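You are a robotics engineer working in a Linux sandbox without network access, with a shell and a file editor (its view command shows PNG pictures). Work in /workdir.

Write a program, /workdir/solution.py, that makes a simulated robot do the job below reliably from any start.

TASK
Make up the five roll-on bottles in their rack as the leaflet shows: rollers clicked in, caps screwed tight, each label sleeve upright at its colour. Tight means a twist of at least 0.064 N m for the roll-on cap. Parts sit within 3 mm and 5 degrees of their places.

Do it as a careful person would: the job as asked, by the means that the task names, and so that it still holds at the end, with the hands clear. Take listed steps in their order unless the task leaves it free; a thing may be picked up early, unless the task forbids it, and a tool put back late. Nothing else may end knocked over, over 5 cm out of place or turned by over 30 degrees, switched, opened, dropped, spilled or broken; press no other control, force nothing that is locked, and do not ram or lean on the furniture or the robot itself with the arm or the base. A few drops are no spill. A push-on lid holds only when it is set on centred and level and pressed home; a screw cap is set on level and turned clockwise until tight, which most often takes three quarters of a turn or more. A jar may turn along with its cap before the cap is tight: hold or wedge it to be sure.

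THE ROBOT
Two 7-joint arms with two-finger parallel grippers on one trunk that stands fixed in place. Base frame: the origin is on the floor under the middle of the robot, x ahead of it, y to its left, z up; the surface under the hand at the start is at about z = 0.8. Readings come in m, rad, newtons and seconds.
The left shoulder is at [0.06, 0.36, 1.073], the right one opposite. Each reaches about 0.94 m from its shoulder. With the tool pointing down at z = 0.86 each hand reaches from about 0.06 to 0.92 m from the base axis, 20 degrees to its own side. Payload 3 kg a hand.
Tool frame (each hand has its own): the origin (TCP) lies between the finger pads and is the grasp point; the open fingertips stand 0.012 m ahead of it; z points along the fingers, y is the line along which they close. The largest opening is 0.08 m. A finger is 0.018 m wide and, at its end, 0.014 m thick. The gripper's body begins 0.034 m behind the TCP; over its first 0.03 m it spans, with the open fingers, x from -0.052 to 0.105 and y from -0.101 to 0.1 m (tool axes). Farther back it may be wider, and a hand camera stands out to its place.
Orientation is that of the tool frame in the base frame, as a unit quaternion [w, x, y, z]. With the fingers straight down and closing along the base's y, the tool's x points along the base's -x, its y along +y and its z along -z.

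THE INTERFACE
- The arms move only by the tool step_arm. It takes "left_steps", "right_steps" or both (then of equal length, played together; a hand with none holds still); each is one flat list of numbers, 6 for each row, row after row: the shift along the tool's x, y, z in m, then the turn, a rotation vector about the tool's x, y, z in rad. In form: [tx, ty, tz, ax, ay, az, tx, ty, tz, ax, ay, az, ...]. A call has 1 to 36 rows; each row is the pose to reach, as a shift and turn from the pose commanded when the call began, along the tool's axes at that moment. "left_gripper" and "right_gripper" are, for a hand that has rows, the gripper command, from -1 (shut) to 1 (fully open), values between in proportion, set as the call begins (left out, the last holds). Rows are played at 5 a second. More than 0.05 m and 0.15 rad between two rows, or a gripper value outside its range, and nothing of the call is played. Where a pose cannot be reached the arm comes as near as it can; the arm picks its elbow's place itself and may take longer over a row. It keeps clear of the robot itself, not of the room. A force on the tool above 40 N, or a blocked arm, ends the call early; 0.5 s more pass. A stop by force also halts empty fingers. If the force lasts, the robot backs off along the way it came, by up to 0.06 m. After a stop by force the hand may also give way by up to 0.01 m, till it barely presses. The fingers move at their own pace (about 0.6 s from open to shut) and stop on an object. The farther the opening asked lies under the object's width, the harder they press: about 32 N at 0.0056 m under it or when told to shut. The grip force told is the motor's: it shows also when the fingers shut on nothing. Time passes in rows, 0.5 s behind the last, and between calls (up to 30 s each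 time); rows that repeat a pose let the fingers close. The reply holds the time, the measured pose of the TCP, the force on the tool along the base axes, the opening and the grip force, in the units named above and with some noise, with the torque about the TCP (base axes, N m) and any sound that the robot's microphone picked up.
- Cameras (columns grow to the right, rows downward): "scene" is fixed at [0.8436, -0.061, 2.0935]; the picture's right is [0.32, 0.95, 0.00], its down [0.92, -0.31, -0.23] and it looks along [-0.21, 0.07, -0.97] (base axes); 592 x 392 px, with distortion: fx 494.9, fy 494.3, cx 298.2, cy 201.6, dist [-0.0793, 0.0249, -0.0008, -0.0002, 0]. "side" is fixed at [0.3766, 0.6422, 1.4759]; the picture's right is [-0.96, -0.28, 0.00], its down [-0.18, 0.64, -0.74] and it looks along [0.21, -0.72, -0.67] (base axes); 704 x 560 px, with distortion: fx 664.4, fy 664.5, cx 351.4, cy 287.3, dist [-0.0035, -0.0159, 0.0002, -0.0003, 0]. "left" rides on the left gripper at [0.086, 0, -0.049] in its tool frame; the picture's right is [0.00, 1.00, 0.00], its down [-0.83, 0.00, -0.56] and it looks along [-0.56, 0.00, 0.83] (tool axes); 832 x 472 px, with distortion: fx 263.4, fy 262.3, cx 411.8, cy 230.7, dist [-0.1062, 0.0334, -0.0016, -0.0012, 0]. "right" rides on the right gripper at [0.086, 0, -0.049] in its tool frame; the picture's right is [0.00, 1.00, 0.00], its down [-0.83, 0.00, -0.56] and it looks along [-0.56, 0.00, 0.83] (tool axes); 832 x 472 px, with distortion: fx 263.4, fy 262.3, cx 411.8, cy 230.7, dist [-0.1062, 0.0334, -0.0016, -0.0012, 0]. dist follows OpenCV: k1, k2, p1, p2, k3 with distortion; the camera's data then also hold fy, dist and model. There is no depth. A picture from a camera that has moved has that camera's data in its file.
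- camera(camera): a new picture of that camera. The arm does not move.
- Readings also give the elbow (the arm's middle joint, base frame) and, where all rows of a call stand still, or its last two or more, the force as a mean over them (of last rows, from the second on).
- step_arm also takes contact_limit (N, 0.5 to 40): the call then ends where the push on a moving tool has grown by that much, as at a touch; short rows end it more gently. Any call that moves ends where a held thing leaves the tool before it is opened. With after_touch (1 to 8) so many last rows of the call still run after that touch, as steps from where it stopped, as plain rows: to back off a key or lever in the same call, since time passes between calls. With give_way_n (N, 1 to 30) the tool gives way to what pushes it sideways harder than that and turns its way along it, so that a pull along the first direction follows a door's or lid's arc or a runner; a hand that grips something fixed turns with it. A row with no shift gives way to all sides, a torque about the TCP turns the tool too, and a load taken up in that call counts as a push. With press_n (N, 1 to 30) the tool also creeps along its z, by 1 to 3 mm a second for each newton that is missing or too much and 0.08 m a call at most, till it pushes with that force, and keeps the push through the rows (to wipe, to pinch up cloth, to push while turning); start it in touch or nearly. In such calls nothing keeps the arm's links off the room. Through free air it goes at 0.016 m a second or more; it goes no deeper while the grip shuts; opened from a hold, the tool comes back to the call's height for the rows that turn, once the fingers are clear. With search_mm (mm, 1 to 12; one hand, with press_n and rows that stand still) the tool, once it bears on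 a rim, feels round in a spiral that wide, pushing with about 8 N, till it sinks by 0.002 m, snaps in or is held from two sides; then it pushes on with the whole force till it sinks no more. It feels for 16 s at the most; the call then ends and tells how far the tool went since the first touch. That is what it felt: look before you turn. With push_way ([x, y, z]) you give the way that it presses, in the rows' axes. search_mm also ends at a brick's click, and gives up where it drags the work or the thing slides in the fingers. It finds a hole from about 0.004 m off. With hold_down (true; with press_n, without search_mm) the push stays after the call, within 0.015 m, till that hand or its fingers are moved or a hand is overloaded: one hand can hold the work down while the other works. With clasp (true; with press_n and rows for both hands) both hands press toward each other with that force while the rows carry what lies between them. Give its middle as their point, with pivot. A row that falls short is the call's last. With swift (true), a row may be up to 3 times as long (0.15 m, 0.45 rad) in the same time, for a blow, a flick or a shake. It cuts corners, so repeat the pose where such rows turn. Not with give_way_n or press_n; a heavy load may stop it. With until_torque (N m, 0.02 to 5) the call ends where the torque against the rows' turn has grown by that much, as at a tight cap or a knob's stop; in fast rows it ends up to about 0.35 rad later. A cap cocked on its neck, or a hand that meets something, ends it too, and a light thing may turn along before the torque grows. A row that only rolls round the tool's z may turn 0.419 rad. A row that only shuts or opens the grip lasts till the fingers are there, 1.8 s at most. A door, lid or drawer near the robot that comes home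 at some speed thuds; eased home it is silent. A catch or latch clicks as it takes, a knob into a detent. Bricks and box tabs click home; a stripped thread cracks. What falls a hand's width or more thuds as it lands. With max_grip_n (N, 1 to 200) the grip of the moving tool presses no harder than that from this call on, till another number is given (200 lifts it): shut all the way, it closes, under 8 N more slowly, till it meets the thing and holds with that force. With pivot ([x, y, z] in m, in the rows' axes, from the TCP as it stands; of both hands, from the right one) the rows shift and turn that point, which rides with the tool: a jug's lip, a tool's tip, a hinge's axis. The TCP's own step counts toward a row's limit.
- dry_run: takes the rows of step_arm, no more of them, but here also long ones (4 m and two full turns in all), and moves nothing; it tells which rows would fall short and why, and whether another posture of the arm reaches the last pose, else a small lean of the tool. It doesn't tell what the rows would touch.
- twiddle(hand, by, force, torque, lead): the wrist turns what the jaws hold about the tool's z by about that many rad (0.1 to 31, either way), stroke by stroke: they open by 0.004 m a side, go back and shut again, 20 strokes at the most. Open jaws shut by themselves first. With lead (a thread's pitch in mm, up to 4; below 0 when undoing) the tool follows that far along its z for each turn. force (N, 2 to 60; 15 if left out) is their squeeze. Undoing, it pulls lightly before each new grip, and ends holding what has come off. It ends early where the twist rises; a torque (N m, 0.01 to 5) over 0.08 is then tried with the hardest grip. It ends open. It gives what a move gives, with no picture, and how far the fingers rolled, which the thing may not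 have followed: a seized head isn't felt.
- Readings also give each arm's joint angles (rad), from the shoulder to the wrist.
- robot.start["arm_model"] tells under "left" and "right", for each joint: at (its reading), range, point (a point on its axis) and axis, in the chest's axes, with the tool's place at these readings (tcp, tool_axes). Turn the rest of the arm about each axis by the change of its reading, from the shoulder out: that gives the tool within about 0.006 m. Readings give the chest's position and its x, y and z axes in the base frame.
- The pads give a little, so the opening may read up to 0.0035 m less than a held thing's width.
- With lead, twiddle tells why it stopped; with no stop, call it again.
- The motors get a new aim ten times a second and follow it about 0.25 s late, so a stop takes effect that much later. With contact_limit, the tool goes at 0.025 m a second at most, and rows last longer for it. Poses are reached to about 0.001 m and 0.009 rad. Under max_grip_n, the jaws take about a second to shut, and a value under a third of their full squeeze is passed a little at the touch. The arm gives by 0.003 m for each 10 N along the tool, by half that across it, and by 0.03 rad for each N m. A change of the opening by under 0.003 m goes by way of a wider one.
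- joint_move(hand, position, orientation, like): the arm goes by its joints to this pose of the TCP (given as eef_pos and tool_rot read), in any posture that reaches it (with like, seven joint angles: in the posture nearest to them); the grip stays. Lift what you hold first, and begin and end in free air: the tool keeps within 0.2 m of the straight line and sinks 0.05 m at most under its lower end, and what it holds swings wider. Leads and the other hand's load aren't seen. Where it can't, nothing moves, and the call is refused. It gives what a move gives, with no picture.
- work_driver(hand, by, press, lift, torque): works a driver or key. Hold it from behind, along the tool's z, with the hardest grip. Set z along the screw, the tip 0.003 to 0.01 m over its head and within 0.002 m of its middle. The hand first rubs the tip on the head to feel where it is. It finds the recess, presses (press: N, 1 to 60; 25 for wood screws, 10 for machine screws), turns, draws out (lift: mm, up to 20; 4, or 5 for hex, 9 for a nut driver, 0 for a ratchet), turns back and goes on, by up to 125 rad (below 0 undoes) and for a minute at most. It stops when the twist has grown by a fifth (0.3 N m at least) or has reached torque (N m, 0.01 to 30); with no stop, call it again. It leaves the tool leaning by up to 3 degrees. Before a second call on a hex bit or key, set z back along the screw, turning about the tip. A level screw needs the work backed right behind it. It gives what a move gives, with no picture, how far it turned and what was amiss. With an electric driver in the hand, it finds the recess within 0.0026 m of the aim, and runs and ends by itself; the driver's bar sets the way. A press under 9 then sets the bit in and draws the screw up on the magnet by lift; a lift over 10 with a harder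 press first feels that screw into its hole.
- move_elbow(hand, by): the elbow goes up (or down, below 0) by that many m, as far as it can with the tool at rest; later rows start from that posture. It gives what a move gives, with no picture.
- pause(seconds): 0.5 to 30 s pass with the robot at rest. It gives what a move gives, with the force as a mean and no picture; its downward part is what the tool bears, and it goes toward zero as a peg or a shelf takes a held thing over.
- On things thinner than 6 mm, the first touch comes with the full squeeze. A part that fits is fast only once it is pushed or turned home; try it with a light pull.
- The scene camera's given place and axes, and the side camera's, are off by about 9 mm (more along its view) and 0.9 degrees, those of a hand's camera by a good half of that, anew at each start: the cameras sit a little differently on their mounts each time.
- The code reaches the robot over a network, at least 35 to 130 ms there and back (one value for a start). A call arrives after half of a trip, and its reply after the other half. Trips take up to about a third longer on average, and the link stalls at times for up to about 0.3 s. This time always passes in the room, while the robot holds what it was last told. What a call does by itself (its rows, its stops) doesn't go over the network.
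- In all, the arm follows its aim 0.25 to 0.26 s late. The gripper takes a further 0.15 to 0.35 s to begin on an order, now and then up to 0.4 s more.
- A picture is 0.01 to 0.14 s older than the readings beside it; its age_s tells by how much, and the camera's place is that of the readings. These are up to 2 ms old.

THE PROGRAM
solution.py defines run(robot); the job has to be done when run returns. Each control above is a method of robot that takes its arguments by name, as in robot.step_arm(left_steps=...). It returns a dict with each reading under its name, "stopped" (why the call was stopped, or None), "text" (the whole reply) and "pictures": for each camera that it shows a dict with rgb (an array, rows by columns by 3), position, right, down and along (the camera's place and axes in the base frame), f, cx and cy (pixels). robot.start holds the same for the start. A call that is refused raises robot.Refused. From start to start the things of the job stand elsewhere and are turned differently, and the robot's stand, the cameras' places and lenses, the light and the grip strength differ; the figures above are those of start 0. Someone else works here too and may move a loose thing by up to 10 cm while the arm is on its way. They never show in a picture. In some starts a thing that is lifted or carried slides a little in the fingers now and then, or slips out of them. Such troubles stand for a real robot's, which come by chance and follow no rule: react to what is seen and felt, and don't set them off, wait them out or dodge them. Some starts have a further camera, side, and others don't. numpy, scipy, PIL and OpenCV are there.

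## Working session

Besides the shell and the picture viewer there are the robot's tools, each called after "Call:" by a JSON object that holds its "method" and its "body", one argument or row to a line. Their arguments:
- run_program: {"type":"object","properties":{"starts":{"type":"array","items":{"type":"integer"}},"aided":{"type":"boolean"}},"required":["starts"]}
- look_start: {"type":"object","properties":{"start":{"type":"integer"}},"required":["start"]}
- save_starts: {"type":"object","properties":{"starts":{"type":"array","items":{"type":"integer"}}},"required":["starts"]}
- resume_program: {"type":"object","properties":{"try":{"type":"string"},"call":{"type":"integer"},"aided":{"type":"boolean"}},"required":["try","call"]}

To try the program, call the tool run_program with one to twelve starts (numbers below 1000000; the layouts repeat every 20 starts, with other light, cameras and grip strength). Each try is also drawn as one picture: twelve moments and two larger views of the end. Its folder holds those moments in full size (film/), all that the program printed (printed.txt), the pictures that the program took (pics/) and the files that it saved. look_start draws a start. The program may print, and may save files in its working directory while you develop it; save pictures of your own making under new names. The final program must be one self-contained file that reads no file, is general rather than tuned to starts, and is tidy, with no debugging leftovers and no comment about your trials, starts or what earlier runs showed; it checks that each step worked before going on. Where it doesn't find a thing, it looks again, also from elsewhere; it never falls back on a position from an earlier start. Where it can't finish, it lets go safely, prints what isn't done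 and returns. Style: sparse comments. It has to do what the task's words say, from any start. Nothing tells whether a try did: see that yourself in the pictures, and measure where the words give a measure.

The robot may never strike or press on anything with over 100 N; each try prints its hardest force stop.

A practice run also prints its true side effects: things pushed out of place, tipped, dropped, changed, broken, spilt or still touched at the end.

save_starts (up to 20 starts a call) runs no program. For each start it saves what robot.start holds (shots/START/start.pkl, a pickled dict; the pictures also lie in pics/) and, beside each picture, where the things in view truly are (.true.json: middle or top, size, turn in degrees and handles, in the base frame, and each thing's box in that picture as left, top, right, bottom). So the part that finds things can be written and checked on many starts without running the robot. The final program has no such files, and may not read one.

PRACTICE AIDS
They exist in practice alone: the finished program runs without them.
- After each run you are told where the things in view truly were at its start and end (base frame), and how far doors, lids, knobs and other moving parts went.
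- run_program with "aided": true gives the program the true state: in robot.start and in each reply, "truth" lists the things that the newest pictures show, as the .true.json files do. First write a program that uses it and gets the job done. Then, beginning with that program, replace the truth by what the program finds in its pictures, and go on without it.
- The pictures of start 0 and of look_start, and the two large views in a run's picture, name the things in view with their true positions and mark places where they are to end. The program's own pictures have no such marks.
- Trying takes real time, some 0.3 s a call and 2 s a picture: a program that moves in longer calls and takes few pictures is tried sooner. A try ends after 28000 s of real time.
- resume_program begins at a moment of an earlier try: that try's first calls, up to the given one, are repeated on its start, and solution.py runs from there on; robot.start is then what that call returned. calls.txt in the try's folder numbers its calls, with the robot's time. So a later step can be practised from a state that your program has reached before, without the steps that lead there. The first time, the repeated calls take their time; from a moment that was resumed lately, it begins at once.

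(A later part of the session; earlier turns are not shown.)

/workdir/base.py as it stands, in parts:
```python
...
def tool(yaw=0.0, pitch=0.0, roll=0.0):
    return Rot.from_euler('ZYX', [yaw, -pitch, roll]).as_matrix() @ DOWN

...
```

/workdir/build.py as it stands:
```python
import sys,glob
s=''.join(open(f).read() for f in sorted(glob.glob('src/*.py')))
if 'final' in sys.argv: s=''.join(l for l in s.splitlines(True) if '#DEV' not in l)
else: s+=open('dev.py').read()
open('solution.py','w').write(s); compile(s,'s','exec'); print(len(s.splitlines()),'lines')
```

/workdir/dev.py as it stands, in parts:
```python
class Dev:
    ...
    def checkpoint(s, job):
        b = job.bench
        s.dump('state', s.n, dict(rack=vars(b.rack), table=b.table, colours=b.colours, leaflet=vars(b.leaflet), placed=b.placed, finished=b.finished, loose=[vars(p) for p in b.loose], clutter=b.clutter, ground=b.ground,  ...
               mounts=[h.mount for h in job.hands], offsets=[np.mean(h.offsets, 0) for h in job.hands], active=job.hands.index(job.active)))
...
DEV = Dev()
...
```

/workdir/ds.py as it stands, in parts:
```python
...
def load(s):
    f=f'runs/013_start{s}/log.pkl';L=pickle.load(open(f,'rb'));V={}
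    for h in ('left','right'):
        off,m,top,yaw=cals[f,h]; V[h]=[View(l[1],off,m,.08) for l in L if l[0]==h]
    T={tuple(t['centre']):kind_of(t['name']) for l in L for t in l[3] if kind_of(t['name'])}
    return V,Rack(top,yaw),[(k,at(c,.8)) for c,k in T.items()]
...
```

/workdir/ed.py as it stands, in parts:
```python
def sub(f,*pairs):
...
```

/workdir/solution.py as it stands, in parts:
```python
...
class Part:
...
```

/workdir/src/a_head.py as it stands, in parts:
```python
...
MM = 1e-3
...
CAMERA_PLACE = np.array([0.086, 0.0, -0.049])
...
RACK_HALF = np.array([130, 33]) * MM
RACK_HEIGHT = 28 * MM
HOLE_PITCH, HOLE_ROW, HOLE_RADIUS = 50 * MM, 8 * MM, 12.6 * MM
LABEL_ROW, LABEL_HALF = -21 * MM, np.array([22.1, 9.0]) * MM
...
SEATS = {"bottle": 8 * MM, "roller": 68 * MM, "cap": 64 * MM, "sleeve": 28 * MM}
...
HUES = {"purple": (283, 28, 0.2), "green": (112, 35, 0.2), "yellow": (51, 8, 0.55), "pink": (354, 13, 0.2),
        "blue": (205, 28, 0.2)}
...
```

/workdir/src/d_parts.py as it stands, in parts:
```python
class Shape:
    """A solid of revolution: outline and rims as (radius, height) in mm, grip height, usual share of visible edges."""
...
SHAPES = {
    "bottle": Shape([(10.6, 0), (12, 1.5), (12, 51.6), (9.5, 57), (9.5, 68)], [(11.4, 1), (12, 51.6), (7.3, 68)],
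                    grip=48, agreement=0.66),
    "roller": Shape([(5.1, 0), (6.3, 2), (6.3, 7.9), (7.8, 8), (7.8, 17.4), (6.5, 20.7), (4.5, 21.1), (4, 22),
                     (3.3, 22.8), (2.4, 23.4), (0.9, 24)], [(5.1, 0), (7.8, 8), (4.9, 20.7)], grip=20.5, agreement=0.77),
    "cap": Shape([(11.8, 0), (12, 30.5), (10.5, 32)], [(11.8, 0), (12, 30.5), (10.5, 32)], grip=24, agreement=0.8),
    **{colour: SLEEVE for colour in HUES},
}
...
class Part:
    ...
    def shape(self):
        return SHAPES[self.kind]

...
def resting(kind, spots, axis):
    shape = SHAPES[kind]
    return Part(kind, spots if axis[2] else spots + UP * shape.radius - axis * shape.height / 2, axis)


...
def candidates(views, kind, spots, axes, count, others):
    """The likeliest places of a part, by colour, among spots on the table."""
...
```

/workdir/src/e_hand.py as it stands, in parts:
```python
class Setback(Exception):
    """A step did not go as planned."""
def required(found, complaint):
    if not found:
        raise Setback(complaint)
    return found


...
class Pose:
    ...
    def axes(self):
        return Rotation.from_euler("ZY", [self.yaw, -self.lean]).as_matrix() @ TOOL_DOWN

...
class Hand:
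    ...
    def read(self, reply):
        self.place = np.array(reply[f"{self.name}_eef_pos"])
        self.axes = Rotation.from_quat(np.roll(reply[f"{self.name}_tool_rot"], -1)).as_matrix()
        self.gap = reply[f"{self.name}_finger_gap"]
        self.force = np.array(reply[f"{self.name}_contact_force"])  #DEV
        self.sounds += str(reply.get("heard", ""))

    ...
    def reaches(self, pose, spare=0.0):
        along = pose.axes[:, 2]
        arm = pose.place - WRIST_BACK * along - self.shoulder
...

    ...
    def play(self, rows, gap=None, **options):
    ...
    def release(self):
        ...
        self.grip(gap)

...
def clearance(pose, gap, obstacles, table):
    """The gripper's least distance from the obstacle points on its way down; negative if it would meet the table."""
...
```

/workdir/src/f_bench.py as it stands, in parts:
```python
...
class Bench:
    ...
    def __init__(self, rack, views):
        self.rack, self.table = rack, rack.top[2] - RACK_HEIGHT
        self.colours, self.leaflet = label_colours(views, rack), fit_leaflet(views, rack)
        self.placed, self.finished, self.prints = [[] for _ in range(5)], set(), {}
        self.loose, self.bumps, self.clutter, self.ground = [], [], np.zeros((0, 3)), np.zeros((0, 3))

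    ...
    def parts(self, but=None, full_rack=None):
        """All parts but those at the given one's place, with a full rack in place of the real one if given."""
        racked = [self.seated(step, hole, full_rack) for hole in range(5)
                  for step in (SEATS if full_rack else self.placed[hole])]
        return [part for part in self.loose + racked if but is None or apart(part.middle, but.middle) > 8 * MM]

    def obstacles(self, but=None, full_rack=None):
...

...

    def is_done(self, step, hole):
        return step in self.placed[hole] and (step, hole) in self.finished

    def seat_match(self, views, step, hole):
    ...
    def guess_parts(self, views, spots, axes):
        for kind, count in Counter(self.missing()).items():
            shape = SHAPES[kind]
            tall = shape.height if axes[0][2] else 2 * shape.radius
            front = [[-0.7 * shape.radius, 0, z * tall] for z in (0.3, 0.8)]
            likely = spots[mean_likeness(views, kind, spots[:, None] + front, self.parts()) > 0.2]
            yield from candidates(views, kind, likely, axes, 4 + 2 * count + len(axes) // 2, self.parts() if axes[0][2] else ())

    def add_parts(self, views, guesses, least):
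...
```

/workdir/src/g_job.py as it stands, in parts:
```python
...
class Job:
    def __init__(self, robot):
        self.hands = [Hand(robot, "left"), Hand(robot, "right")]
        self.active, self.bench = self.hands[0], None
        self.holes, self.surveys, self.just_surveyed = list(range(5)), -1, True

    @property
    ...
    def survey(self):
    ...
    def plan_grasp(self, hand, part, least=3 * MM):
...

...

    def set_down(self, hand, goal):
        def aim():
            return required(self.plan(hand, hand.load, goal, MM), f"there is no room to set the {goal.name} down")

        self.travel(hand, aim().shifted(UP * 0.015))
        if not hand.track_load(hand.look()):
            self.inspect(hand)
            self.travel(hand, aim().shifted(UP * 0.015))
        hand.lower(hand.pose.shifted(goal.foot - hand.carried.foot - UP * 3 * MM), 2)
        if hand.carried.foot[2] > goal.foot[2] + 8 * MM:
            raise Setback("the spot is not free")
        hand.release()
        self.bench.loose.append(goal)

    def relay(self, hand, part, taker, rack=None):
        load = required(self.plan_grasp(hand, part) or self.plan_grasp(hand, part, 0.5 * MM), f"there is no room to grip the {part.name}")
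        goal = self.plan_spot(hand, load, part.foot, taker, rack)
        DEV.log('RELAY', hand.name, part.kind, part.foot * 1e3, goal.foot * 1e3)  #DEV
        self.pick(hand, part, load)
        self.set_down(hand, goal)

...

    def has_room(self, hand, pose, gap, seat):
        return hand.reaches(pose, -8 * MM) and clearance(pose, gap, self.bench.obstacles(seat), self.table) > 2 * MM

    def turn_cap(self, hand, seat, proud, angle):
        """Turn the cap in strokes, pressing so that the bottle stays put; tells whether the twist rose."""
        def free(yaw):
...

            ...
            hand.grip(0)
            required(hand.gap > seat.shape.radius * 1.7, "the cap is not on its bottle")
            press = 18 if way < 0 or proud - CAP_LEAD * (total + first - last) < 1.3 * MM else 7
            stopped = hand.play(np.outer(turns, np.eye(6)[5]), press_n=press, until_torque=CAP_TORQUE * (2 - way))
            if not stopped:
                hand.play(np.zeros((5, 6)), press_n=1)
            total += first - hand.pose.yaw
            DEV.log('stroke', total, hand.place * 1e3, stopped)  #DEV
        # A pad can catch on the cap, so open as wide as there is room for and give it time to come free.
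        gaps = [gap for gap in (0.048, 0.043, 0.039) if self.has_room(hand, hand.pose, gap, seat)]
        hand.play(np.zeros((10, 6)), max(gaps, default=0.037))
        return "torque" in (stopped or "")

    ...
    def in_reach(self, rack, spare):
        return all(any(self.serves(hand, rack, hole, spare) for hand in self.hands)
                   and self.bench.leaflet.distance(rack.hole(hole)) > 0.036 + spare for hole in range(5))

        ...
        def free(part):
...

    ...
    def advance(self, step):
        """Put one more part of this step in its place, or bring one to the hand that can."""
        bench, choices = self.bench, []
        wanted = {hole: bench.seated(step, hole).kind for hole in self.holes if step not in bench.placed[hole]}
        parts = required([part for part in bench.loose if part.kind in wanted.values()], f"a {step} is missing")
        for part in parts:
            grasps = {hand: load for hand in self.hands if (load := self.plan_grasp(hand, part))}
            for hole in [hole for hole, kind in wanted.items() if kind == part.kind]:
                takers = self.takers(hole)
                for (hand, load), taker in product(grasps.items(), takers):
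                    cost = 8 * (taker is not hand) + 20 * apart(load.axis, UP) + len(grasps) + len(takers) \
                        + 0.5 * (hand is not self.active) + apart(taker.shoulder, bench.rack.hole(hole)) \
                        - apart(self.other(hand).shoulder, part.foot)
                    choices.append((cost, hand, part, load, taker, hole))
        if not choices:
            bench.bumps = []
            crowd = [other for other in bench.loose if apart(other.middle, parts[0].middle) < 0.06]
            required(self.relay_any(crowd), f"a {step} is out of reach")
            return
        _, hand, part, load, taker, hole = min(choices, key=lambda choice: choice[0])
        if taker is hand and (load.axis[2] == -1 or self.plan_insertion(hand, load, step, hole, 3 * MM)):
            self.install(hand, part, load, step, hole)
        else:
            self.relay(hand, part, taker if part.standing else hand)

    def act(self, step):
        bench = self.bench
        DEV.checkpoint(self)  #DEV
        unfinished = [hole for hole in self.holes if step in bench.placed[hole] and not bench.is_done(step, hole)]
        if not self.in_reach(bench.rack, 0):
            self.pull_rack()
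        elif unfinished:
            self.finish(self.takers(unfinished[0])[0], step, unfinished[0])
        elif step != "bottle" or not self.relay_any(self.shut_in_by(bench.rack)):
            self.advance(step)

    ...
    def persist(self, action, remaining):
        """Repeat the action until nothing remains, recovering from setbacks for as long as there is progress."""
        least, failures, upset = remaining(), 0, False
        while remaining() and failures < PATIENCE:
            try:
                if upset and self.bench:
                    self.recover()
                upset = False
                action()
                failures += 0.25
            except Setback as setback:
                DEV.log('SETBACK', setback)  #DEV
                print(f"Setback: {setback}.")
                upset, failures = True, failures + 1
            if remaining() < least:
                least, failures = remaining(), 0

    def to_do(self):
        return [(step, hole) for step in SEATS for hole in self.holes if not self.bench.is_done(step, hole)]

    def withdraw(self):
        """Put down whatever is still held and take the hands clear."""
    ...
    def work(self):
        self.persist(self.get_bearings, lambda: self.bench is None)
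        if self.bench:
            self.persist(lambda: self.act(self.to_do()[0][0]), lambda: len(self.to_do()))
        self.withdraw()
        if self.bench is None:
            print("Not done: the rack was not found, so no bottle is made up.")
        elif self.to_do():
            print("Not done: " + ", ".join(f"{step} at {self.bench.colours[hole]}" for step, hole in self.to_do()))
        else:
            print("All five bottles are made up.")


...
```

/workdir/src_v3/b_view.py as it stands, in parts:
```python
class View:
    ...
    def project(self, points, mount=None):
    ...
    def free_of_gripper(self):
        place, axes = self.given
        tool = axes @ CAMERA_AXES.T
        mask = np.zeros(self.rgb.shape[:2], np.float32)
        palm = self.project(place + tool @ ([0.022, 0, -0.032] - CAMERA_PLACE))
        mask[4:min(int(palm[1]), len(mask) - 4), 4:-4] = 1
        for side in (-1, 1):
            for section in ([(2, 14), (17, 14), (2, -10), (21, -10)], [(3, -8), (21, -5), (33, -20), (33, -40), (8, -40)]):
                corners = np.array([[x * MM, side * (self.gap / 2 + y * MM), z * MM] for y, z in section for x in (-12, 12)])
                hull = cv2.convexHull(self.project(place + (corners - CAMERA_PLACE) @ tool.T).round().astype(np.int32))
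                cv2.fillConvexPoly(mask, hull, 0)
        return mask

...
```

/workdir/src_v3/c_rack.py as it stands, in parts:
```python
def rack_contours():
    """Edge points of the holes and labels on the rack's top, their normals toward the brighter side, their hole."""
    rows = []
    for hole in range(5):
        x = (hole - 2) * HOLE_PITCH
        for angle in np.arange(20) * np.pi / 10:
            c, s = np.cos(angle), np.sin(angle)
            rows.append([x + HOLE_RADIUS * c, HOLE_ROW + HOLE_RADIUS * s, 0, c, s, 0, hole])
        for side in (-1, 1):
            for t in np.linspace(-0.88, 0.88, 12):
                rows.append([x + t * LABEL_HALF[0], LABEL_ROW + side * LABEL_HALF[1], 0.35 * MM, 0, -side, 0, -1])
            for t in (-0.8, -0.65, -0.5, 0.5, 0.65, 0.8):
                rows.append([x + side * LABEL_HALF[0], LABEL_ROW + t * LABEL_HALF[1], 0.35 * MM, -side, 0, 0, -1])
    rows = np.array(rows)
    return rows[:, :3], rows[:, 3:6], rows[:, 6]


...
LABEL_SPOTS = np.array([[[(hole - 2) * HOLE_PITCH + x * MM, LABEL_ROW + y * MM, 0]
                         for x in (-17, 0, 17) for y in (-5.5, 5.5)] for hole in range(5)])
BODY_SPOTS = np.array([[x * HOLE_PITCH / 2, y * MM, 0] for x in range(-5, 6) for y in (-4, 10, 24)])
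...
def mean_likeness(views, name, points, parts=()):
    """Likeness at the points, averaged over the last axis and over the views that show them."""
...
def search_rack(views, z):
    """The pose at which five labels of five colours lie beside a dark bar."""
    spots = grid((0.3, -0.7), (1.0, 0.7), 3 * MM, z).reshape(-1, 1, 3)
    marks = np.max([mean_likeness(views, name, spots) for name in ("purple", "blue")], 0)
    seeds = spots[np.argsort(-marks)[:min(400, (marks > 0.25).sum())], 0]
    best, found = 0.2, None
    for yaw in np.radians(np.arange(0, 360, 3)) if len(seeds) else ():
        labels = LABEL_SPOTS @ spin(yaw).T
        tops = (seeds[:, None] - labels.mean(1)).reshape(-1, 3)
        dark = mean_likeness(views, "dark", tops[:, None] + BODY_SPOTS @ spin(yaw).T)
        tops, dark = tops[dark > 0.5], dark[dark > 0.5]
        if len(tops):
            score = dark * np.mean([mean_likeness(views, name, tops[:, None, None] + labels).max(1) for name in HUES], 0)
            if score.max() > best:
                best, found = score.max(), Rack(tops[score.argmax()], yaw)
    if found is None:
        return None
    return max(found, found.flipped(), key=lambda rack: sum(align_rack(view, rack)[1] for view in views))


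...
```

```bash
cd /workdir && cp -r src src_v4 && cat ed.py
python - <<'E'
exec(open('ed.py').read())
sub('g',
("""        self.holes, self.surveys, self.just_surveyed = list(range(5)), -1, True
""","""        self.surveys, self.just_surveyed = -1, True
"""),
("""            raise Setback("the spot is not free")
        hand.release()
""","""            raise Setback("the spot is not free")
        self.open_wide(hand, goal)
"""),
("""    def set_down(self, hand, goal):
""",'''    def has_room(self, hand, pose, gap, part):
        return hand.reaches(pose, -8 * MM) and clearance(pose, gap, self.bench.obstacles(part), self.table) > 2 * MM

    def open_wide(self, hand, part):
        """A pad can catch on a part, so open as wide as there is room for and give it time to come free."""
        gaps = hand.gap + np.array([14.5, 16.5, 20.5, 25.5]) * MM
        gap = max((gap for gap in gaps if self.has_room(hand, hand.pose, gap, part)), default=gaps[0])
        hand.load = None
        hand.play(np.zeros((10, 6)), gap)

    def set_down(self, hand, goal):
'''),
("""    def has_room(self, hand, pose, gap, seat):
        return hand.reaches(pose, -8 * MM) and clearance(pose, gap, self.bench.obstacles(seat), self.table) > 2 * MM

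""",""),
("""        # A pad can catch on the cap, so open as wide as there is room for and give it time to come free.
        gaps = [gap for gap in (0.048, 0.043, 0.039) if self.has_room(hand, hand.pose, gap, seat)]
        hand.play(np.zeros((10, 6)), max(gaps, default=0.037))
""","""        self.open_wide(hand, seat)
"""),
("for hole in self.holes if step not in bench.placed[hole]}","for hole in HOLES if step not in bench.placed[hole]}"),
("""    def act(self, step):
        bench = self.bench
        DEV.checkpoint(self)  #DEV
        unfinished = [hole for hole in self.holes if step in bench.placed[hole] and not bench.is_done(step, hole)]
        if not self.in_reach(bench.rack, 0):
""","""    def act(self):
        bench, to_do = self.bench, self.bench.to_do()
        DEV.checkpoint(self)  #DEV
        step = to_do[0][0] if to_do else None
        unfinished = [hole for hole in HOLES if (step, hole) in to_do and step in bench.placed[hole]]
        if not to_do:
            self.survey()
        elif not self.in_reach(bench.rack, 0):
"""),
("""    def to_do(self):
        return [(step, hole) for step in SEATS for hole in self.holes if not self.bench.is_done(step, hole)]

""",""),
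("""            self.persist(lambda: self.act(self.to_do()[0][0]), lambda: len(self.to_do()))
""","""            self.persist(self.act, lambda: len(self.bench.to_do()) or not self.just_surveyed)
"""),
("""        elif self.to_do():
            print("Not done: " + ", ".join(f"{step} at {self.bench.colours[hole]}" for step, hole in self.to_do()))
""","""        elif self.bench.to_do():
            print("Not done:", ", ".join(f"{step} at {self.bench.colours[hole]}" for step, hole in self.bench.to_do()))
"""),
("except Setback as setback:","except (Setback, ValueError) as setback:"),
("""        load = required(self.plan_grasp(hand, part) or self.plan_grasp(hand, part, 0.5 * MM), f"there is no room to grip the {part.name}")
""","""        load = required(self.plan_grasp(hand, part) or self.plan_grasp(hand, part, 0.5 * MM),
                        f"there is no room to grip the {part.name}")
"""),
("0.036 + spare for hole in range(5))","0.036 + spare for hole in HOLES)"),
)
sub('f',
("""    def is_done(self, step, hole):
        return step in self.placed[hole] and (step, hole) in self.finished
""","""    def to_do(self):
        return [(step, hole) for step, hole in product(SEATS, HOLES)
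                if step not in self.placed[hole] or (step, hole) not in self.finished]
"""),
("[[] for _ in range(5)]","[[] for _ in HOLES]"),
("for hole in range(5)\n","for hole in HOLES\n"),
("""            yield from candidates(views, kind, likely, axes, 4 + 2 * count + len(axes) // 2, self.parts() if axes[0][2] else ())
""","""            others = self.parts() if upright else ()
            yield from candidates(views, kind, likely, axes, 4 + 2 * count + len(axes) // 2, others)
"""),
("""            shape = SHAPES[kind]
            tall = shape.height if axes[0][2] else 2 * shape.radius
""","""            shape, upright = SHAPES[kind], axes[0][2] > 0
            tall = shape.height if upright else 2 * shape.radius
"""),
)
sub('a',("RACK_HEIGHT = 28 * MM\n","RACK_HEIGHT, HOLES = 28 * MM, range(5)\n"))
sub('c',("    for hole in range(5):\n","    for hole in HOLES:\n"),("for hole in range(5)])","for hole in HOLES])"),
("""            score = dark * np.mean([mean_likeness(views, name, tops[:, None, None] + labels).max(1) for name in HUES], 0)
""","""            colours = [mean_likeness(views, name, tops[:, None, None] + labels).max(1) for name in HUES]
            score = dark * np.mean(colours, 0)
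"""))
sub('b',("""        for side in (-1, 1):
            for section in ([(2, 14), (17, 14), (2, -10), (21, -10)], [(3, -8), (21, -5), (33, -20), (33, -40), (8, -40)]):
                corners = np.array([[x * MM, side * (self.gap / 2 + y * MM), z * MM] for y, z in section for x in (-12, 12)])
                hull = cv2.convexHull(self.project(place + (corners - CAMERA_PLACE) @ tool.T).round().astype(np.int32))
                cv2.fillConvexPoly(mask, hull, 0)
""","""        tip, root = [(2, 14), (17, 14), (2, -10), (21, -10)], [(3, -8), (21, -5), (33, -20), (33, -40), (8, -40)]
        for side, section in product((-1, 1), (tip, root)):
            corners = np.array([[x, side * (self.gap / 2 / MM + y), z] for y, z in section for x in (-12, 12)]) * MM
            hull = cv2.convexHull(self.project(place + (corners - CAMERA_PLACE) @ tool.T).round().astype(np.int32))
            cv2.fillConvexPoly(mask, hull, 0)
"""))
sub('d',("""    "roller": Shape([(5.1, 0), (6.3, 2), (6.3, 7.9), (7.8, 8), (7.8, 17.4), (6.5, 20.7), (4.5, 21.1), (4, 22),
                     (3.3, 22.8), (2.4, 23.4), (0.9, 24)], [(5.1, 0), (7.8, 8), (4.9, 20.7)], grip=20.5, agreement=0.77),
""","""    "roller": Shape([(5.1, 0), (6.3, 2), (6.3, 7.9), (7.8, 8), (7.8, 17.4), (6.5, 20.7), (4.5, 21.1), (4, 22),
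                     (3.3, 22.8), (2.4, 23.4), (0.9, 24)], [(5.1, 0), (7.8, 8), (4.9, 20.7)],
                    grip=20.5, agreement=0.77),
"""))
E
python build.py final && python lint.py; ls shots | head -30; python - <<'E'
import glob,json
for f in sorted(glob.glob('shots/*/pics/*scene*.true.json'))[:1]:
    print(open(f).read()[:600])
E
```

```text
def sub(f,*pairs):
    import glob
    f=glob.glob('/workdir/src/'+f+'_*')[0] if len(f)==1 else f
    s=open(f).read()
    for a,b in pairs:
        assert a in s,a
        s=s.replace(a,b)
    open(f,'w').write(s)

def cut(f,a,b,new):
    import glob
    f=glob.glob('/workdir/src/'+f+'_*')[0]
    s=open(f).read(); i=s.index(a); j=s.index(b,i) if b else len(s)
    open(f,'w').write(s[:i]+new+s[j:])
1474 lines
unused globals {'hole', 'SLEEVE', 'run'}
unused attrs {'__init__'}
unknown attrs set()
long lines [980]
0
1
10
11
12
13
14
15
16
17
18
19
2
3
4
5
6
7
8
9
{"time_s": 0.0, "things": [{"name": "bottle rack", "centre": [0.71, 0.001, 0.814], "size": [0.26, 0.066, 0.028], "yaw": -95.0, "tilt": 0, "foot_top_z": [0.8, 0.828], "box": [259, 235, 363, 282]}, {"name": "roll-on bottle", "centre": [0.606, 0.111, 0.834], "size": [0.024, 0.024, 0.068], "yaw": 7.0, "tilt": 0, "foot_top_z": [0.8, 0.868], "box": [333, 201, 343, 214]}, {"name": "purple label sleeve", "centre": [0.614, -0.076, 0.813], "size": [0.029, 0.029, 0.026], "yaw": -91.0, "tilt": 0, "foot_top_z": [0.8, 0.826], "box": [265, 227, 277, 240]}, {"name": "roll-on bottle", "centre": [0.572, 0.317, 
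```

```bash
cd /workdir && sed -n 980p solution.py; python - <<'E'
import glob,json,collections
C=collections.Counter()
for f in sorted(glob.glob('shots/*/pics/*.true.json')):
    for t in json.load(open(f))['things']: C[t['name'],t['tilt']]+=1
print(C)
E
cat runs/021_start50/printed.txt | tail -30
```

```text
    by_ends = [Part(kind, np.array([0, -side * shape.height / 2, 8 * MM]), np.array([0.0, side, 0])) for side in (1, -1)]
Counter({('roll-on bottle', 0): 400, ('roller insert', 0): 240, ('roll-on cap', 0): 160, ('bottle rack', 0): 80, ('purple label sleeve', 0): 80, ('green label sleeve', 0): 80, ('yellow label sleeve', 0): 80, ('pink label sleeve', 0): 80, ('blue label sleeve', 0): 80})
Setback: the bottle does not look right.
Setback: the bottle does not go down.
All five bottles are made up.
```

```bash
cd /workdir && python - <<'E'
exec(open('ed.py').read())
sub('g',("""    by_ends = [Part(kind, np.array([0, -side * shape.height / 2, 8 * MM]), np.array([0.0, side, 0])) for side in (1, -1)]
""","""    by_ends = [Part(kind, [0, 0, 8 * MM] - axis * shape.height / 2, axis) for axis in np.outer((1, -1), [0.0, 1, 0])]
"""))
E
python build.py final && python lint.py && grep -c DEV solution.py
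```

```text
1474 lines
unused globals {'run', 'SLEEVE', 'hole'}
unused attrs {'__init__'}
unknown attrs set()
long lines []
0
```

Call:
{"method": "run_program", "body": {
  "starts": [200,201,202,203,204,205,206,207,208,209]
}}

```text
start 200: the program ran to its end; ended at 1223 s after 699 calls; force stops 0; side effects: none; picture: runs/024_start200/film.png
truly, at the start (base frame, m): bottle rack middle [0.71, 0.001, 0.814], turned -95.0 degrees; roll-on bottle middle [0.606, 0.111, 0.834], turned 7.0 degrees; purple label sleeve middle [0.614, -0.076, 0.813], turned -91.0 degrees; roll-on bottle middle [0.572, 0.317, 0.834], turned -3.0 degrees; green label sleeve middle [0.546, 0.143, 0.813], turned 60.0 degrees; roll-on bottle middle [0.697, 0.177, 0.834], turned -48.0 degrees; yellow label sleeve middle [0.618, -0.152, 0.813], turned -88.0 degrees; roll-on bottle middle [0.626, 0.267, 0.834], turned -54.0 degrees; pink label sleeve middle [0.618, -0.014, 0.813], turned -83.0 degrees; roll-on bottle middle [0.694, 0.32, 0.834], turned 174.0 degrees; blue label sleeve middle [0.625, 0.058, 0.813], turned -81.0 degrees; roller insert middle [0.521, 0.013, 0.812], turned -92.0 degrees; roll-on cap middle [0.545, -0.134, 0.816], turned -62.0 degrees; roller insert middle [0.671, 0.233, 0.812], turned -124.0 degrees; roll-on cap middle [0.514, -0.233, 0.816], turned 37.0 degrees; roller insert middle [0.652, 0.174, 0.812], turned -43.0 degrees
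truly, at the end (base frame, m): bottle rack middle [0.712, 0.003, 0.814], turned -96.0 degrees; roll-on bottle middle [0.711, -0.097, 0.842], turned 30.0 degrees; purple label sleeve middle [0.729, 0.102, 0.841], turned -36.0 degrees; roll-on bottle middle [0.725, 0.052, 0.842], turned 15.0 degrees; green label sleeve middle [0.725, 0.052, 0.841], turned 114.0 degrees; roll-on bottle middle [0.715, -0.048, 0.842], turned -13.0 degrees; yellow label sleeve middle [0.72, 0.001, 0.841], turned -29.0 degrees; roll-on bottle middle [0.72, 0.001, 0.842], turned -40.0 degrees; pink label sleeve middle [0.716, -0.048, 0.841], turned -29.0 degrees; roll-on bottle middle [0.73, 0.101, 0.842], turned -138.0 degrees; blue label sleeve middle [0.711, -0.097, 0.841], turned -26.0 degrees; roller insert middle [0.72, 0.001, 0.88], turned -114.0 degrees; roll-on cap middle [0.725, 0.052, 0.881], turned -85.0 degrees; roller insert middle [0.73, 0.101, 0.88], turned -75.0 degrees; roll-on cap middle [0.72, 0.001, 0.881], turned 53.0 degrees; roller insert middle [0.725, 0.052, 0.88], turned -61.0 degrees
Setback: the roller does not click in.
All five bottles are made up.

start 201: the program ran to its end; ended at 1236 s after 735 calls; force stops 0; side effects: none; picture: runs/024_start201/film.png
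truly, at the start (base frame, m): bottle rack middle [0.722, 0.103, 0.814], turned -93.0 degrees; roll-on bottle middle [0.565, 0.326, 0.834], turned 81.0 degrees; purple label sleeve middle [0.616, 0.046, 0.813], turned 71.0 degrees; roll-on bottle middle [0.552, 0.405, 0.834], turned 63.0 degrees; green label sleeve middle [0.59, 0.27, 0.813], turned 176.0 degrees; roll-on bottle middle [0.623, 0.346, 0.834], turned -91.0 degrees; yellow label sleeve middle [0.624, -0.013, 0.813], turned -107.0 degrees; roll-on bottle middle [0.683, 0.273, 0.834], turned -56.0 degrees; pink label sleeve middle [0.62, 0.126, 0.813], turned -7.0 degrees; roll-on bottle middle [0.713, 0.391, 0.834], turned -126.0 degrees; blue label sleeve middle [0.641, 0.198, 0.813], turned 129.0 degrees; roller insert middle [0.56, 0.45, 0.812], turned -98.0 degrees; roll-on cap middle [0.547, -0.05, 0.816], turned 79.0 degrees; roller insert middle [0.565, -0.091, 0.812], turned 70.0 degrees; roll-on cap middle [0.643, -0.306, 0.816], turned 115.0 degrees; roller insert middle [0.68, -0.06, 0.812], turned 76.0 degrees
truly, at the end (base frame, m): bottle rack middle [0.724, 0.103, 0.814], turned -93.0 degrees; roll-on bottle middle [0.727, 0.004, 0.842], turned 28.0 degrees; purple label sleeve middle [0.738, 0.204, 0.841], turned 42.0 degrees; roll-on bottle middle [0.735, 0.154, 0.842], turned 78.0 degrees; green label sleeve middle [0.735, 0.153, 0.841], turned -155.0 degrees; roll-on bottle middle [0.733, 0.103, 0.842], turned -146.0 degrees; yellow label sleeve middle [0.732, 0.103, 0.841], turned -58.0 degrees; roll-on bottle middle [0.73, 0.054, 0.842], turned -107.0 degrees; pink label sleeve middle [0.73, 0.054, 0.841], turned 40.0 degrees; roll-on bottle middle [0.738, 0.203, 0.842],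 turned -133.0 degrees; blue label sleeve middle [0.727, 0.003, 0.841], turned 178.0 degrees; roll-on cap middle [0.733, 0.103, 0.881], turned 105.0 degrees; roller insert middle [0.727, 0.004, 0.88], turned 91.0 degrees; roll-on cap middle [0.727, 0.004, 0.88], turned 107.0 degrees; roller insert middle [0.735, 0.154, 0.88], turned 1.0 degrees; roll-on cap middle [0.735, 0.154, 0.881], turned 81.0 degrees
Setback: the green sleeve is not between the fingers.
All five bottles are made up.

start 202: the program ran to its end; ended at 1676 s after 978 calls; force stops 0; side effects: none; picture: runs/024_start202/film.png
truly, at the start (base frame, m): bottle rack middle [0.733, -0.029, 0.814], turned -88.0 degrees; roll-on bottle middle [0.55, 0.226, 0.834], turned -136.0 degrees; purple label sleeve middle [0.62, -0.062, 0.813], turned 156.0 degrees; roll-on bottle middle [0.582, 0.28, 0.834], turned 26.0 degrees; green label sleeve middle [0.617, 0.11, 0.813], turned -89.0 degrees; roll-on bottle middle [0.607, 0.228, 0.834], turned 55.0 degrees; yellow label sleeve middle [0.554, -0.155, 0.813], turned 18.0 degrees; roll-on bottle middle [0.72, 0.163, 0.834], turned -82.0 degrees; pink label sleeve middle [0.635, -0.004, 0.813], turned -77.0 degrees; roll-on bottle middle [0.681, 0.213, 0.834], turned 109.0 degrees; blue label sleeve middle [0.642, 0.048, 0.813], turned -85.0 degrees; roller insert middle [0.67, -0.078, 0.812], turned 145.0 degrees; roll-on cap middle [0.535, -0.229, 0.816], turned -104.0 degrees; roller insert middle [0.57, 0.164, 0.812], turned -98.0 degrees; roll-on cap middle [0.578, -0.262, 0.816], turned 91.0 degrees; roller insert middle [0.706, 0.26, 0.812], turned 163.0 degrees
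truly, at the end (base frame, m): bottle rack middle [0.733, -0.03, 0.814], turned -89.0 degrees; roll-on bottle middle [0.743, -0.13, 0.842], turned -155.0 degrees; purple label sleeve middle [0.74, 0.07, 0.841], turned 117.0 degrees; roll-on bottle middle [0.742, -0.03, 0.842], turned -5.0 degrees; green label sleeve middle [0.741, 0.02, 0.841], turned -126.0 degrees; roll-on bottle middle [0.743, -0.08, 0.842], turned 6.0 degrees; yellow label sleeve middle [0.742, -0.03, 0.841], turned -17.0 degrees; roll-on bottle middle [0.741, 0.02, 0.842], turned -119.0 degrees; pink label sleeve middle [0.742, -0.08, 0.841], turned -149.0 degrees; roll-on bottle middle [0.74, 0.07, 0.842], turned 117.0 degrees; blue label sleeve middle [0.743, -0.129, 0.841], turned -121.0 degrees; roller insert middle [0.743, -0.08, 0.88], turned 132.0 degrees; roll-on cap middle [0.741, 0.02, 0.88], turned -163.0 degrees; roller insert middle [0.741, 0.02, 0.88], turned -119.0 degrees; roll-on cap middle [0.742, -0.03, 0.88], turned 37.0 degrees; roller insert middle [0.74, 0.07, 0.88], turned -146.0 degrees
Setback: the views of the rack do not agree.
Setback: the roller is not between the fingers.
Setback: things have been moved.
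All five bottles are made up.

start 203: the program ran to its end; ended at 1424 s after 824 calls; force stops 0; side effects: none; picture: runs/024_start203/film.png
truly, at the start (base frame, m): bottle rack middle [0.788, 0.086, 0.814], turned -88.0 degrees; roll-on bottle middle [0.598, 0.259, 0.834], turned -90.0 degrees; purple label sleeve middle [0.663, 0.035, 0.813], turned -85.0 degrees; roll-on bottle middle [0.657, 0.331, 0.834], turned 135.0 degrees; green label sleeve middle [0.703, 0.222, 0.813], turned -111.0 degrees; roll-on bottle middle [0.738, 0.339, 0.834], turned 154.0 degrees; yellow label sleeve middle [0.717, -0.021, 0.813], turned 95.0 degrees; roll-on bottle middle [0.703, 0.28, 0.834], turned -88.0 degrees; pink label sleeve middle [0.691, 0.084, 0.813], turned -105.0 degrees; roll-on bottle middle [0.791, 0.342, 0.834], turned 125.0 degrees; blue label sleeve middle [0.707, 0.166, 0.813], turned 134.0 degrees; roller insert middle [0.652, 0.146, 0.812], turned -130.0 degrees; roll-on cap middle [0.576, -0.067, 0.816], turned -122.0 degrees; roller insert middle [0.696, -0.069, 0.812], turned -27.0 degrees; roll-on cap middle [0.709, -0.29, 0.816], turned -40.0 degrees; roller insert middle [0.653, -0.211, 0.812], turned -155.0 degrees
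truly, at the end (base frame, m): bottle rack middle [0.773, 0.161, 0.814], turned -88.0 degrees; roll-on bottle middle [0.785, 0.061, 0.842], turned -143.0 degrees; purple label sleeve middle [0.779, 0.26, 0.841], turned -145.0 degrees; roll-on bottle middle [0.782, 0.161, 0.842], turned 81.0 degrees; green label sleeve middle [0.781, 0.211, 0.841], turned -140.0 degrees; roll-on bottle middle [0.781, 0.211, 0.842], turned 94.0 degrees; yellow label sleeve middle [0.782, 0.162, 0.841], turned 39.0 degrees; roll-on bottle middle [0.783, 0.111, 0.842], turned -147.0 degrees; pink label sleeve middle [0.783, 0.111, 0.841], turned -172.0 degrees; roll-on bottle middle [0.779, 0.261, 0.842], turned 106.0 degrees; blue label sleeve middle [0.785, 0.062, 0.841], turned 85.0 degrees; roller insert middle [0.779, 0.261, 0.88], turned -150.0 degrees; roll-on cap middle [0.781, 0.211, 0.881], turned -94.0 degrees; roller insert middle [0.781, 0.211, 0.88], turned -87.0 degrees; roll-on cap middle [0.783, 0.111, 0.881], turned -95.0 degrees; roller insert middle [0.783, 0.111, 0.88], turned -170.0 degrees
Setback: the views of the rack do not agree.
All five bottles are made up.

start 204: the program ran to its end; ended at 1380 s after 783 calls; force stops 0; side effects: none; picture: runs/024_start204/film.png
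truly, at the start (base frame, m): bottle rack middle [0.777, 0.086, 0.814], turned -91.0 degrees; roll-on bottle middle [0.623, 0.333, 0.834], turned 9.0 degrees; purple label sleeve middle [0.68, 0.051, 0.813], turned -83.0 degrees; roll-on bottle middle [0.681, 0.299, 0.834], turned -95.0 degrees; green label sleeve middle [0.665, 0.203, 0.813], turned -80.0 degrees; roll-on bottle middle [0.669, 0.36, 0.834], turned 176.0 degrees; yellow label sleeve middle [0.709, -0.034, 0.813], turned -93.0 degrees; roll-on bottle middle [0.782, 0.352, 0.834], turned 98.0 degrees; pink label sleeve middle [0.683, 0.1, 0.813], turned -90.0 degrees; roll-on bottle middle [0.731, 0.368, 0.834], turned -140.0 degrees; blue label sleeve middle [0.696, 0.155, 0.813], turned 3.0 degrees; roller insert middle [0.584, 0.007, 0.812], turned 27.0 degrees; roll-on cap middle [0.585, -0.105, 0.816], turned 26.0 degrees; roller insert middle [0.788, 0.306, 0.812], turned -14.0 degrees; roll-on cap middle [0.676, -0.18, 0.816], turned 47.0 degrees; roller insert middle [0.604, 0.241, 0.812], turned 65.0 degrees
truly, at the end (base frame, m): bottle rack middle [0.764, 0.079, 0.814], turned -92.0 degrees; roll-on bottle middle [0.769, -0.021, 0.842], turned -52.0 degrees; purple label sleeve middle [0.776, 0.179, 0.841], turned -162.0 degrees; roll-on bottle middle [0.771, 0.029, 0.842], turned -152.0 degrees; green label sleeve middle [0.774, 0.129, 0.841], turned -121.0 degrees; roll-on bottle middle [0.772, 0.079, 0.842], turned -146.0 degrees; yellow label sleeve middle [0.772, 0.079, 0.841], turned -16.0 degrees; roll-on bottle middle [0.775, 0.179, 0.842], turned 79.0 degrees; pink label sleeve middle [0.771, 0.028, 0.841], turned -162.0 degrees; roll-on bottle middle [0.774, 0.129, 0.842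], turned -119.0 degrees; blue label sleeve middle [0.77, -0.021, 0.841], turned 51.0 degrees; roller insert middle [0.769, -0.021, 0.88], turned -10.0 degrees; roll-on cap middle [0.772, 0.079, 0.881], turned -26.0 degrees; roller insert middle [0.775, 0.179, 0.88], turned -34.0 degrees; roll-on cap middle [0.771, 0.029, 0.881], turned 80.0 degrees; roller insert middle [0.774, 0.129, 0.88], turned 51.0 degrees
Setback: things have been moved.
All five bottles are made up.

start 205: the program ran to its end; ended at 1315 s after 762 calls; force stops 0; side effects: none; picture: runs/024_start205/film.png
truly, at the start (base frame, m): bottle rack middle [0.721, -0.028, 0.814], turned -92.0 degrees; roll-on bottle middle [0.593, 0.142, 0.834], turned 129.0 degrees; purple label sleeve middle [0.626, -0.058, 0.813], turned -85.0 degrees; roll-on bottle middle [0.563, 0.328, 0.834], turned 69.0 degrees; green label sleeve middle [0.655, 0.142, 0.813], turned 6.0 degrees; roll-on bottle middle [0.635, 0.273, 0.834], turned 142.0 degrees; yellow label sleeve middle [0.65, -0.122, 0.813], turned 173.0 degrees; roll-on bottle middle [0.703, 0.187, 0.834], turned 59.0 degrees; pink label sleeve middle [0.64, 0.004, 0.813], turned -77.0 degrees; roll-on bottle middle [0.749, 0.179, 0.834], turned -2.0 degrees; blue label sleeve middle [0.619, 0.066, 0.813], turned -119.0 degrees; roller insert middle [0.682, 0.347, 0.812], turned -99.0 degrees; roll-on cap middle [0.637, -0.262, 0.816], turned -105.0 degrees; roller insert middle [0.593, -0.163, 0.812], turned 173.0 degrees; roll-on cap middle [0.645, -0.32, 0.816], turned -180.0 degrees; roller insert middle [0.583, 0.213, 0.812], turned 37.0 degrees
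truly, at the end (base frame, m): bottle rack middle [0.723, -0.027, 0.814], turned -92.0 degrees; roll-on bottle middle [0.728, -0.127, 0.842], turned 117.0 degrees; purple label sleeve middle [0.734, 0.073, 0.841], turned -43.0 degrees; roll-on bottle middle [0.731, -0.027, 0.842], turned 102.0 degrees; green label sleeve middle [0.733, 0.023, 0.841], turned 46.0 degrees; roll-on bottle middle [0.733, 0.023, 0.842], turned 170.0 degrees; yellow label sleeve middle [0.732, -0.028, 0.841], turned -131.0 degrees; roll-on bottle middle [0.73, -0.077, 0.842], turned 112.0 degrees; pink label sleeve middle [0.73, -0.077, 0.841], turned -23.0 degrees; roll-on bottle middle [0.734, 0.073, 0.842], turned -13.0 degrees; blue label sleeve middle [0.728, -0.127, 0.841], turned -65.0 degrees; roller insert middle [0.734, 0.073, 0.88], turned -111.0 degrees; roll-on cap middle [0.731, -0.027, 0.881], turned -125.0 degrees; roller insert middle [0.731, -0.027, 0.88], turned 161.0 degrees; roll-on cap middle [0.73, -0.077, 0.881], turned -124.0 degrees; roller insert middle [0.733, 0.023, 0.88], turned 23.0 degrees
All five bottles are made up.

start 206: the program ran to its end; ended at 1289 s after 753 calls; force stops 0; side effects: none; picture: runs/024_start206/film.png
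truly, at the start (base frame, m): bottle rack middle [0.714, 0.124, 0.814], turned -93.0 degrees; roll-on bottle middle [0.61, 0.424, 0.834], turned -84.0 degrees; purple label sleeve middle [0.631, 0.077, 0.813], turned -94.0 degrees; roll-on bottle middle [0.654, 0.471, 0.834], turned 42.0 degrees; green label sleeve middle [0.681, 0.291, 0.813], turned -84.0 degrees; roll-on bottle middle [0.58, 0.355, 0.834], turned 176.0 degrees; yellow label sleeve middle [0.637, -0.022, 0.813], turned -78.0 degrees; roll-on bottle middle [0.726, 0.323, 0.834], turned -92.0 degrees; pink label sleeve middle [0.617, 0.132, 0.813], turned -92.0 degrees; roll-on bottle middle [0.662, 0.34, 0.834], turned -40.0 degrees; blue label sleeve middle [0.639, 0.211, 0.813], turned -105.0 degrees; roller insert middle [0.513, 0.219, 0.812], turned 79.0 degrees; roll-on cap middle [0.54, 0.011, 0.816], turned 18.0 degrees; roller insert middle [0.685, 0.411, 0.812], turned 159.0 degrees; roll-on cap middle [0.566, -0.179, 0.816], turned 109.0 degrees; roller insert middle [0.576, 0.292, 0.812], turned 76.0 degrees
truly, at the end (base frame, m): bottle rack middle [0.706, 0.077, 0.814], turned -93.0 degrees; roll-on bottle middle [0.716, 0.127, 0.842], turned -60.0 degrees; purple label sleeve middle [0.719, 0.177, 0.841], turned -16.0 degrees; roll-on bottle middle [0.719, 0.177, 0.842], turned 29.0 degrees; green label sleeve middle [0.717, 0.127, 0.841], turned -22.0 degrees; roll-on bottle middle [0.71, -0.023, 0.842], turned -153.0 degrees; yellow label sleeve middle [0.714, 0.077, 0.841], turned -24.0 degrees; roll-on bottle middle [0.714, 0.077, 0.842], turned -61.0 degrees; pink label sleeve middle [0.712, 0.027, 0.841], turned -33.0 degrees; roll-on bottle middle [0.712, 0.027, 0.842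], turned -11.0 degrees; blue label sleeve middle [0.71, -0.023, 0.841], turned -51.0 degrees; roller insert middle [0.714, 0.077, 0.88], turned 68.0 degrees; roll-on cap middle [0.716, 0.127, 0.881], turned 11.0 degrees; roller insert middle [0.719, 0.177, 0.88], turned 145.0 degrees; roll-on cap middle [0.714, 0.077, 0.881], turned 140.0 degrees; roller insert middle [0.716, 0.127, 0.88], turned 58.0 degrees
Setback: the views of the rack do not agree.
All five bottles are made up.

start 207: the program ran to its end; ended at 1283 s after 730 calls; force stops 0; side effects: none; picture: runs/024_start207/film.png
truly, at the start (base frame, m): bottle rack middle [0.736, 0.039, 0.814], turned -90.0 degrees; roll-on bottle middle [0.596, 0.321, 0.834], turned -111.0 degrees; purple label sleeve middle [0.628, -0.018, 0.813], turned -95.0 degrees; roll-on bottle middle [0.54, 0.246, 0.834], turned -137.0 degrees; green label sleeve middle [0.609, 0.196, 0.813], turned -90.0 degrees; roll-on bottle middle [0.597, 0.262, 0.834], turned 47.0 degrees; yellow label sleeve middle [0.624, -0.075, 0.813], turned -121.0 degrees; roll-on bottle middle [0.672, 0.273, 0.834], turned -51.0 degrees; pink label sleeve middle [0.615, 0.049, 0.813], turned 164.0 degrees; roll-on bottle middle [0.744, 0.234, 0.834], turned -142.0 degrees; blue label sleeve middle [0.656, 0.16, 0.813], turned -81.0 degrees; roller insert middle [0.562, 0.197, 0.812], turned 161.0 degrees; roll-on cap middle [0.599, -0.179, 0.816], turned 155.0 degrees; roller insert middle [0.683, 0.227, 0.812], turned -92.0 degrees; roll-on cap middle [0.588, -0.348, 0.816], turned -70.0 degrees; roller insert middle [0.574, -0.064, 0.812], turned 128.0 degrees
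truly, at the end (base frame, m): bottle rack middle [0.738, 0.04, 0.814], turned -91.0 degrees; roll-on bottle middle [0.746, 0.04, 0.842], turned -128.0 degrees; purple label sleeve middle [0.747, 0.14, 0.841], turned -96.0 degrees; roll-on bottle middle [0.745, -0.06, 0.842], turned -148.0 degrees; green label sleeve middle [0.747, 0.09, 0.841], turned -126.0 degrees; roll-on bottle middle [0.746, -0.01, 0.842], turned 2.0 degrees; yellow label sleeve middle [0.746, 0.04, 0.841], turned -85.0 degrees; roll-on bottle middle [0.747, 0.09, 0.842], turned -112.0 degrees; pink label sleeve middle [0.745, -0.01, 0.841], turned -160.0 degrees; roll-on bottle middle [0.747, 0.139, 0.842], turned -167.0 degrees; blue label sleeve middle [0.745, -0.061, 0.841], turned -116.0 degrees; roller insert middle [0.747, 0.09, 0.88], turned 137.0 degrees; roll-on cap middle [0.747, 0.09, 0.881], turned 92.0 degrees; roller insert middle [0.747, 0.139, 0.88], turned -117.0 degrees; roll-on cap middle [0.746, -0.01, 0.88], turned -120.0 degrees; roller insert middle [0.746, 0.04, 0.88], turned -178.0 degrees
All five bottles are made up.

start 208: the program ran to its end; ended at 1470 s after 832 calls; force stops 0; side effects: none; picture: runs/024_start208/film.png
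truly, at the start (base frame, m): bottle rack middle [0.731, -0.003, 0.814], turned -89.0 degrees; roll-on bottle middle [0.584, 0.294, 0.834], turned 133.0 degrees; purple label sleeve middle [0.659, -0.055, 0.813], turned -81.0 degrees; roll-on bottle middle [0.537, 0.291, 0.834], turned -95.0 degrees; green label sleeve middle [0.545, 0.153, 0.813], turned 27.0 degrees; roll-on bottle middle [0.692, 0.314, 0.834], turned 168.0 degrees; yellow label sleeve middle [0.649, -0.149, 0.813], turned -64.0 degrees; roll-on bottle middle [0.669, 0.218, 0.834], turned -98.0 degrees; pink label sleeve middle [0.651, 0.007, 0.813], turned 71.0 degrees; roll-on bottle middle [0.767, 0.249, 0.834], turned -74.0 degrees; blue label sleeve middle [0.646, 0.166, 0.813], turned -54.0 degrees; roller insert middle [0.713, -0.201, 0.812], turned 67.0 degrees; roll-on cap middle [0.555, -0.154, 0.816], turned -8.0 degrees; roller insert middle [0.753, 0.176, 0.812], turned -123.0 degrees; roll-on cap middle [0.608, -0.374, 0.816], turned -5.0 degrees; roller insert middle [0.646, 0.051, 0.812], turned -18.0 degrees
truly, at the end (base frame, m): bottle rack middle [0.733, -0.003, 0.814], turned -90.0 degrees; roll-on bottle middle [0.741, -0.053, 0.842], turned 144.0 degrees; purple label sleeve middle [0.741, 0.096, 0.841], turned -47.0 degrees; roll-on bottle middle [0.741, -0.104, 0.842], turned -106.0 degrees; green label sleeve middle [0.741, 0.046, 0.841], turned 63.0 degrees; roll-on bottle middle [0.741, 0.046, 0.842], turned 105.0 degrees; yellow label sleeve middle [0.74, -0.003, 0.841], turned -28.0 degrees; roll-on bottle middle [0.74, -0.003, 0.842], turned -144.0 degrees; pink label sleeve middle [0.741, -0.053, 0.841], turned 100.0 degrees; roll-on bottle middle [0.741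, 0.096, 0.842], turned -98.0 degrees; blue label sleeve middle [0.741, -0.104, 0.841], turned -5.0 degrees; roller insert middle [0.741, -0.053, 0.88], turned 25.0 degrees; roll-on cap middle [0.741, 0.096, 0.881], turned -38.0 degrees; roller insert middle [0.741, 0.096, 0.88], turned -140.0 degrees; roll-on cap middle [0.741, -0.053, 0.881], turned -66.0 degrees; roller insert middle [0.741, 0.046, 0.88], turned -15.0 degrees
All five bottles are made up.

start 209: the program ran to its end; ended at 1393 s after 797 calls; force stops 0; side effects: none; picture: runs/024_start209/film.png
truly, at the start (base frame, m): bottle rack middle [0.778, 0.1, 0.814], turned -90.0 degrees; roll-on bottle middle [0.587, 0.343, 0.834], turned -123.0 degrees; purple label sleeve middle [0.708, 0.032, 0.813], turned -108.0 degrees; roll-on bottle middle [0.696, 0.415, 0.834], turned 138.0 degrees; green label sleeve middle [0.686, 0.261, 0.813], turned 48.0 degrees; roll-on bottle middle [0.68, 0.319, 0.834], turned -100.0 degrees; yellow label sleeve middle [0.691, -0.054, 0.813], turned -74.0 degrees; roll-on bottle middle [0.747, 0.273, 0.834], turned -84.0 degrees; pink label sleeve middle [0.67, 0.111, 0.813], turned 57.0 degrees; roll-on bottle middle [0.762, 0.363, 0.834], turned -74.0 degrees; blue label sleeve middle [0.697, 0.192, 0.813], turned -95.0 degrees; roller insert middle [0.65, 0.36, 0.812], turned -11.0 degrees; roll-on cap middle [0.625, -0.041, 0.816], turned -25.0 degrees; roller insert middle [0.744, 0.311, 0.812], turned 105.0 degrees; roll-on cap middle [0.634, -0.176, 0.816], turned -69.0 degrees; roller insert middle [0.615, 0.24, 0.812], turned 19.0 degrees
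truly, at the end (base frame, m): bottle rack middle [0.757, 0.09, 0.814], turned -90.0 degrees; roll-on bottle middle [0.766, -0.01, 0.842], turned -100.0 degrees; purple label sleeve middle [0.765, 0.19, 0.841], turned -47.0 degrees; roll-on bottle middle [0.765, 0.14, 0.842], turned 80.0 degrees; green label sleeve middle [0.765, 0.14, 0.841], turned -12.0 degrees; roll-on bottle middle [0.765, 0.04, 0.842], turned -146.0 degrees; yellow label sleeve middle [0.765, 0.089, 0.841], turned -134.0 degrees; roll-on bottle middle [0.765, 0.09, 0.842], turned -30.0 degrees; pink label sleeve middle [0.766, 0.04, 0.841], turned 116.0 degrees; roll-on bottle middle [0.765, 0.19, 0.842], turned -91.0 degrees; blue label sleeve middle [0.766, -0.01, 0.841], turned -51.0 degrees; roller insert middle [0.765, 0.19, 0.88], turned -27.0 degrees; roll-on cap middle [0.765, 0.14, 0.881], turned -78.0 degrees; roller insert middle [0.765, 0.04, 0.88], turned 98.0 degrees; roll-on cap middle [0.765, 0.09, 0.88], turned -116.0 degrees; roller insert middle [0.765, 0.14, 0.88], turned 4.0 degrees
Setback: the roller is not in the fingers.
Setback: a roller is missing.
All five bottles are made up.
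```

```bash
cd /workdir && cp solution.py tmp/final_024.py && cp -r src src_v5; head -5 runs/024_start200/calls.txt | cut -c1-300; grep -n -i -E 'snap|thud|crack' runs/024_start200/calls.txt | head; grep -c . runs/024_start200/calls.txt; ls runs/024_start200 runs/024_start200/film
```

```text
1 2.4 s step_arm
2 5.0 s step_arm
3 5.1 s camera
4 7.1 s step_arm
5 7.1 s camera
699
runs/024_start200:
calls.txt
film
film.png
pics
printed.txt
solution.py

runs/024_start200/film:
00_0s.png
01_43s.png
02_93s.png
03_136s.png
04_197s.png
05_275s.png
06_421s.png
07_586s.png
08_762s.png
09_895s.png
10_1045s.png
11_1223s.png
```

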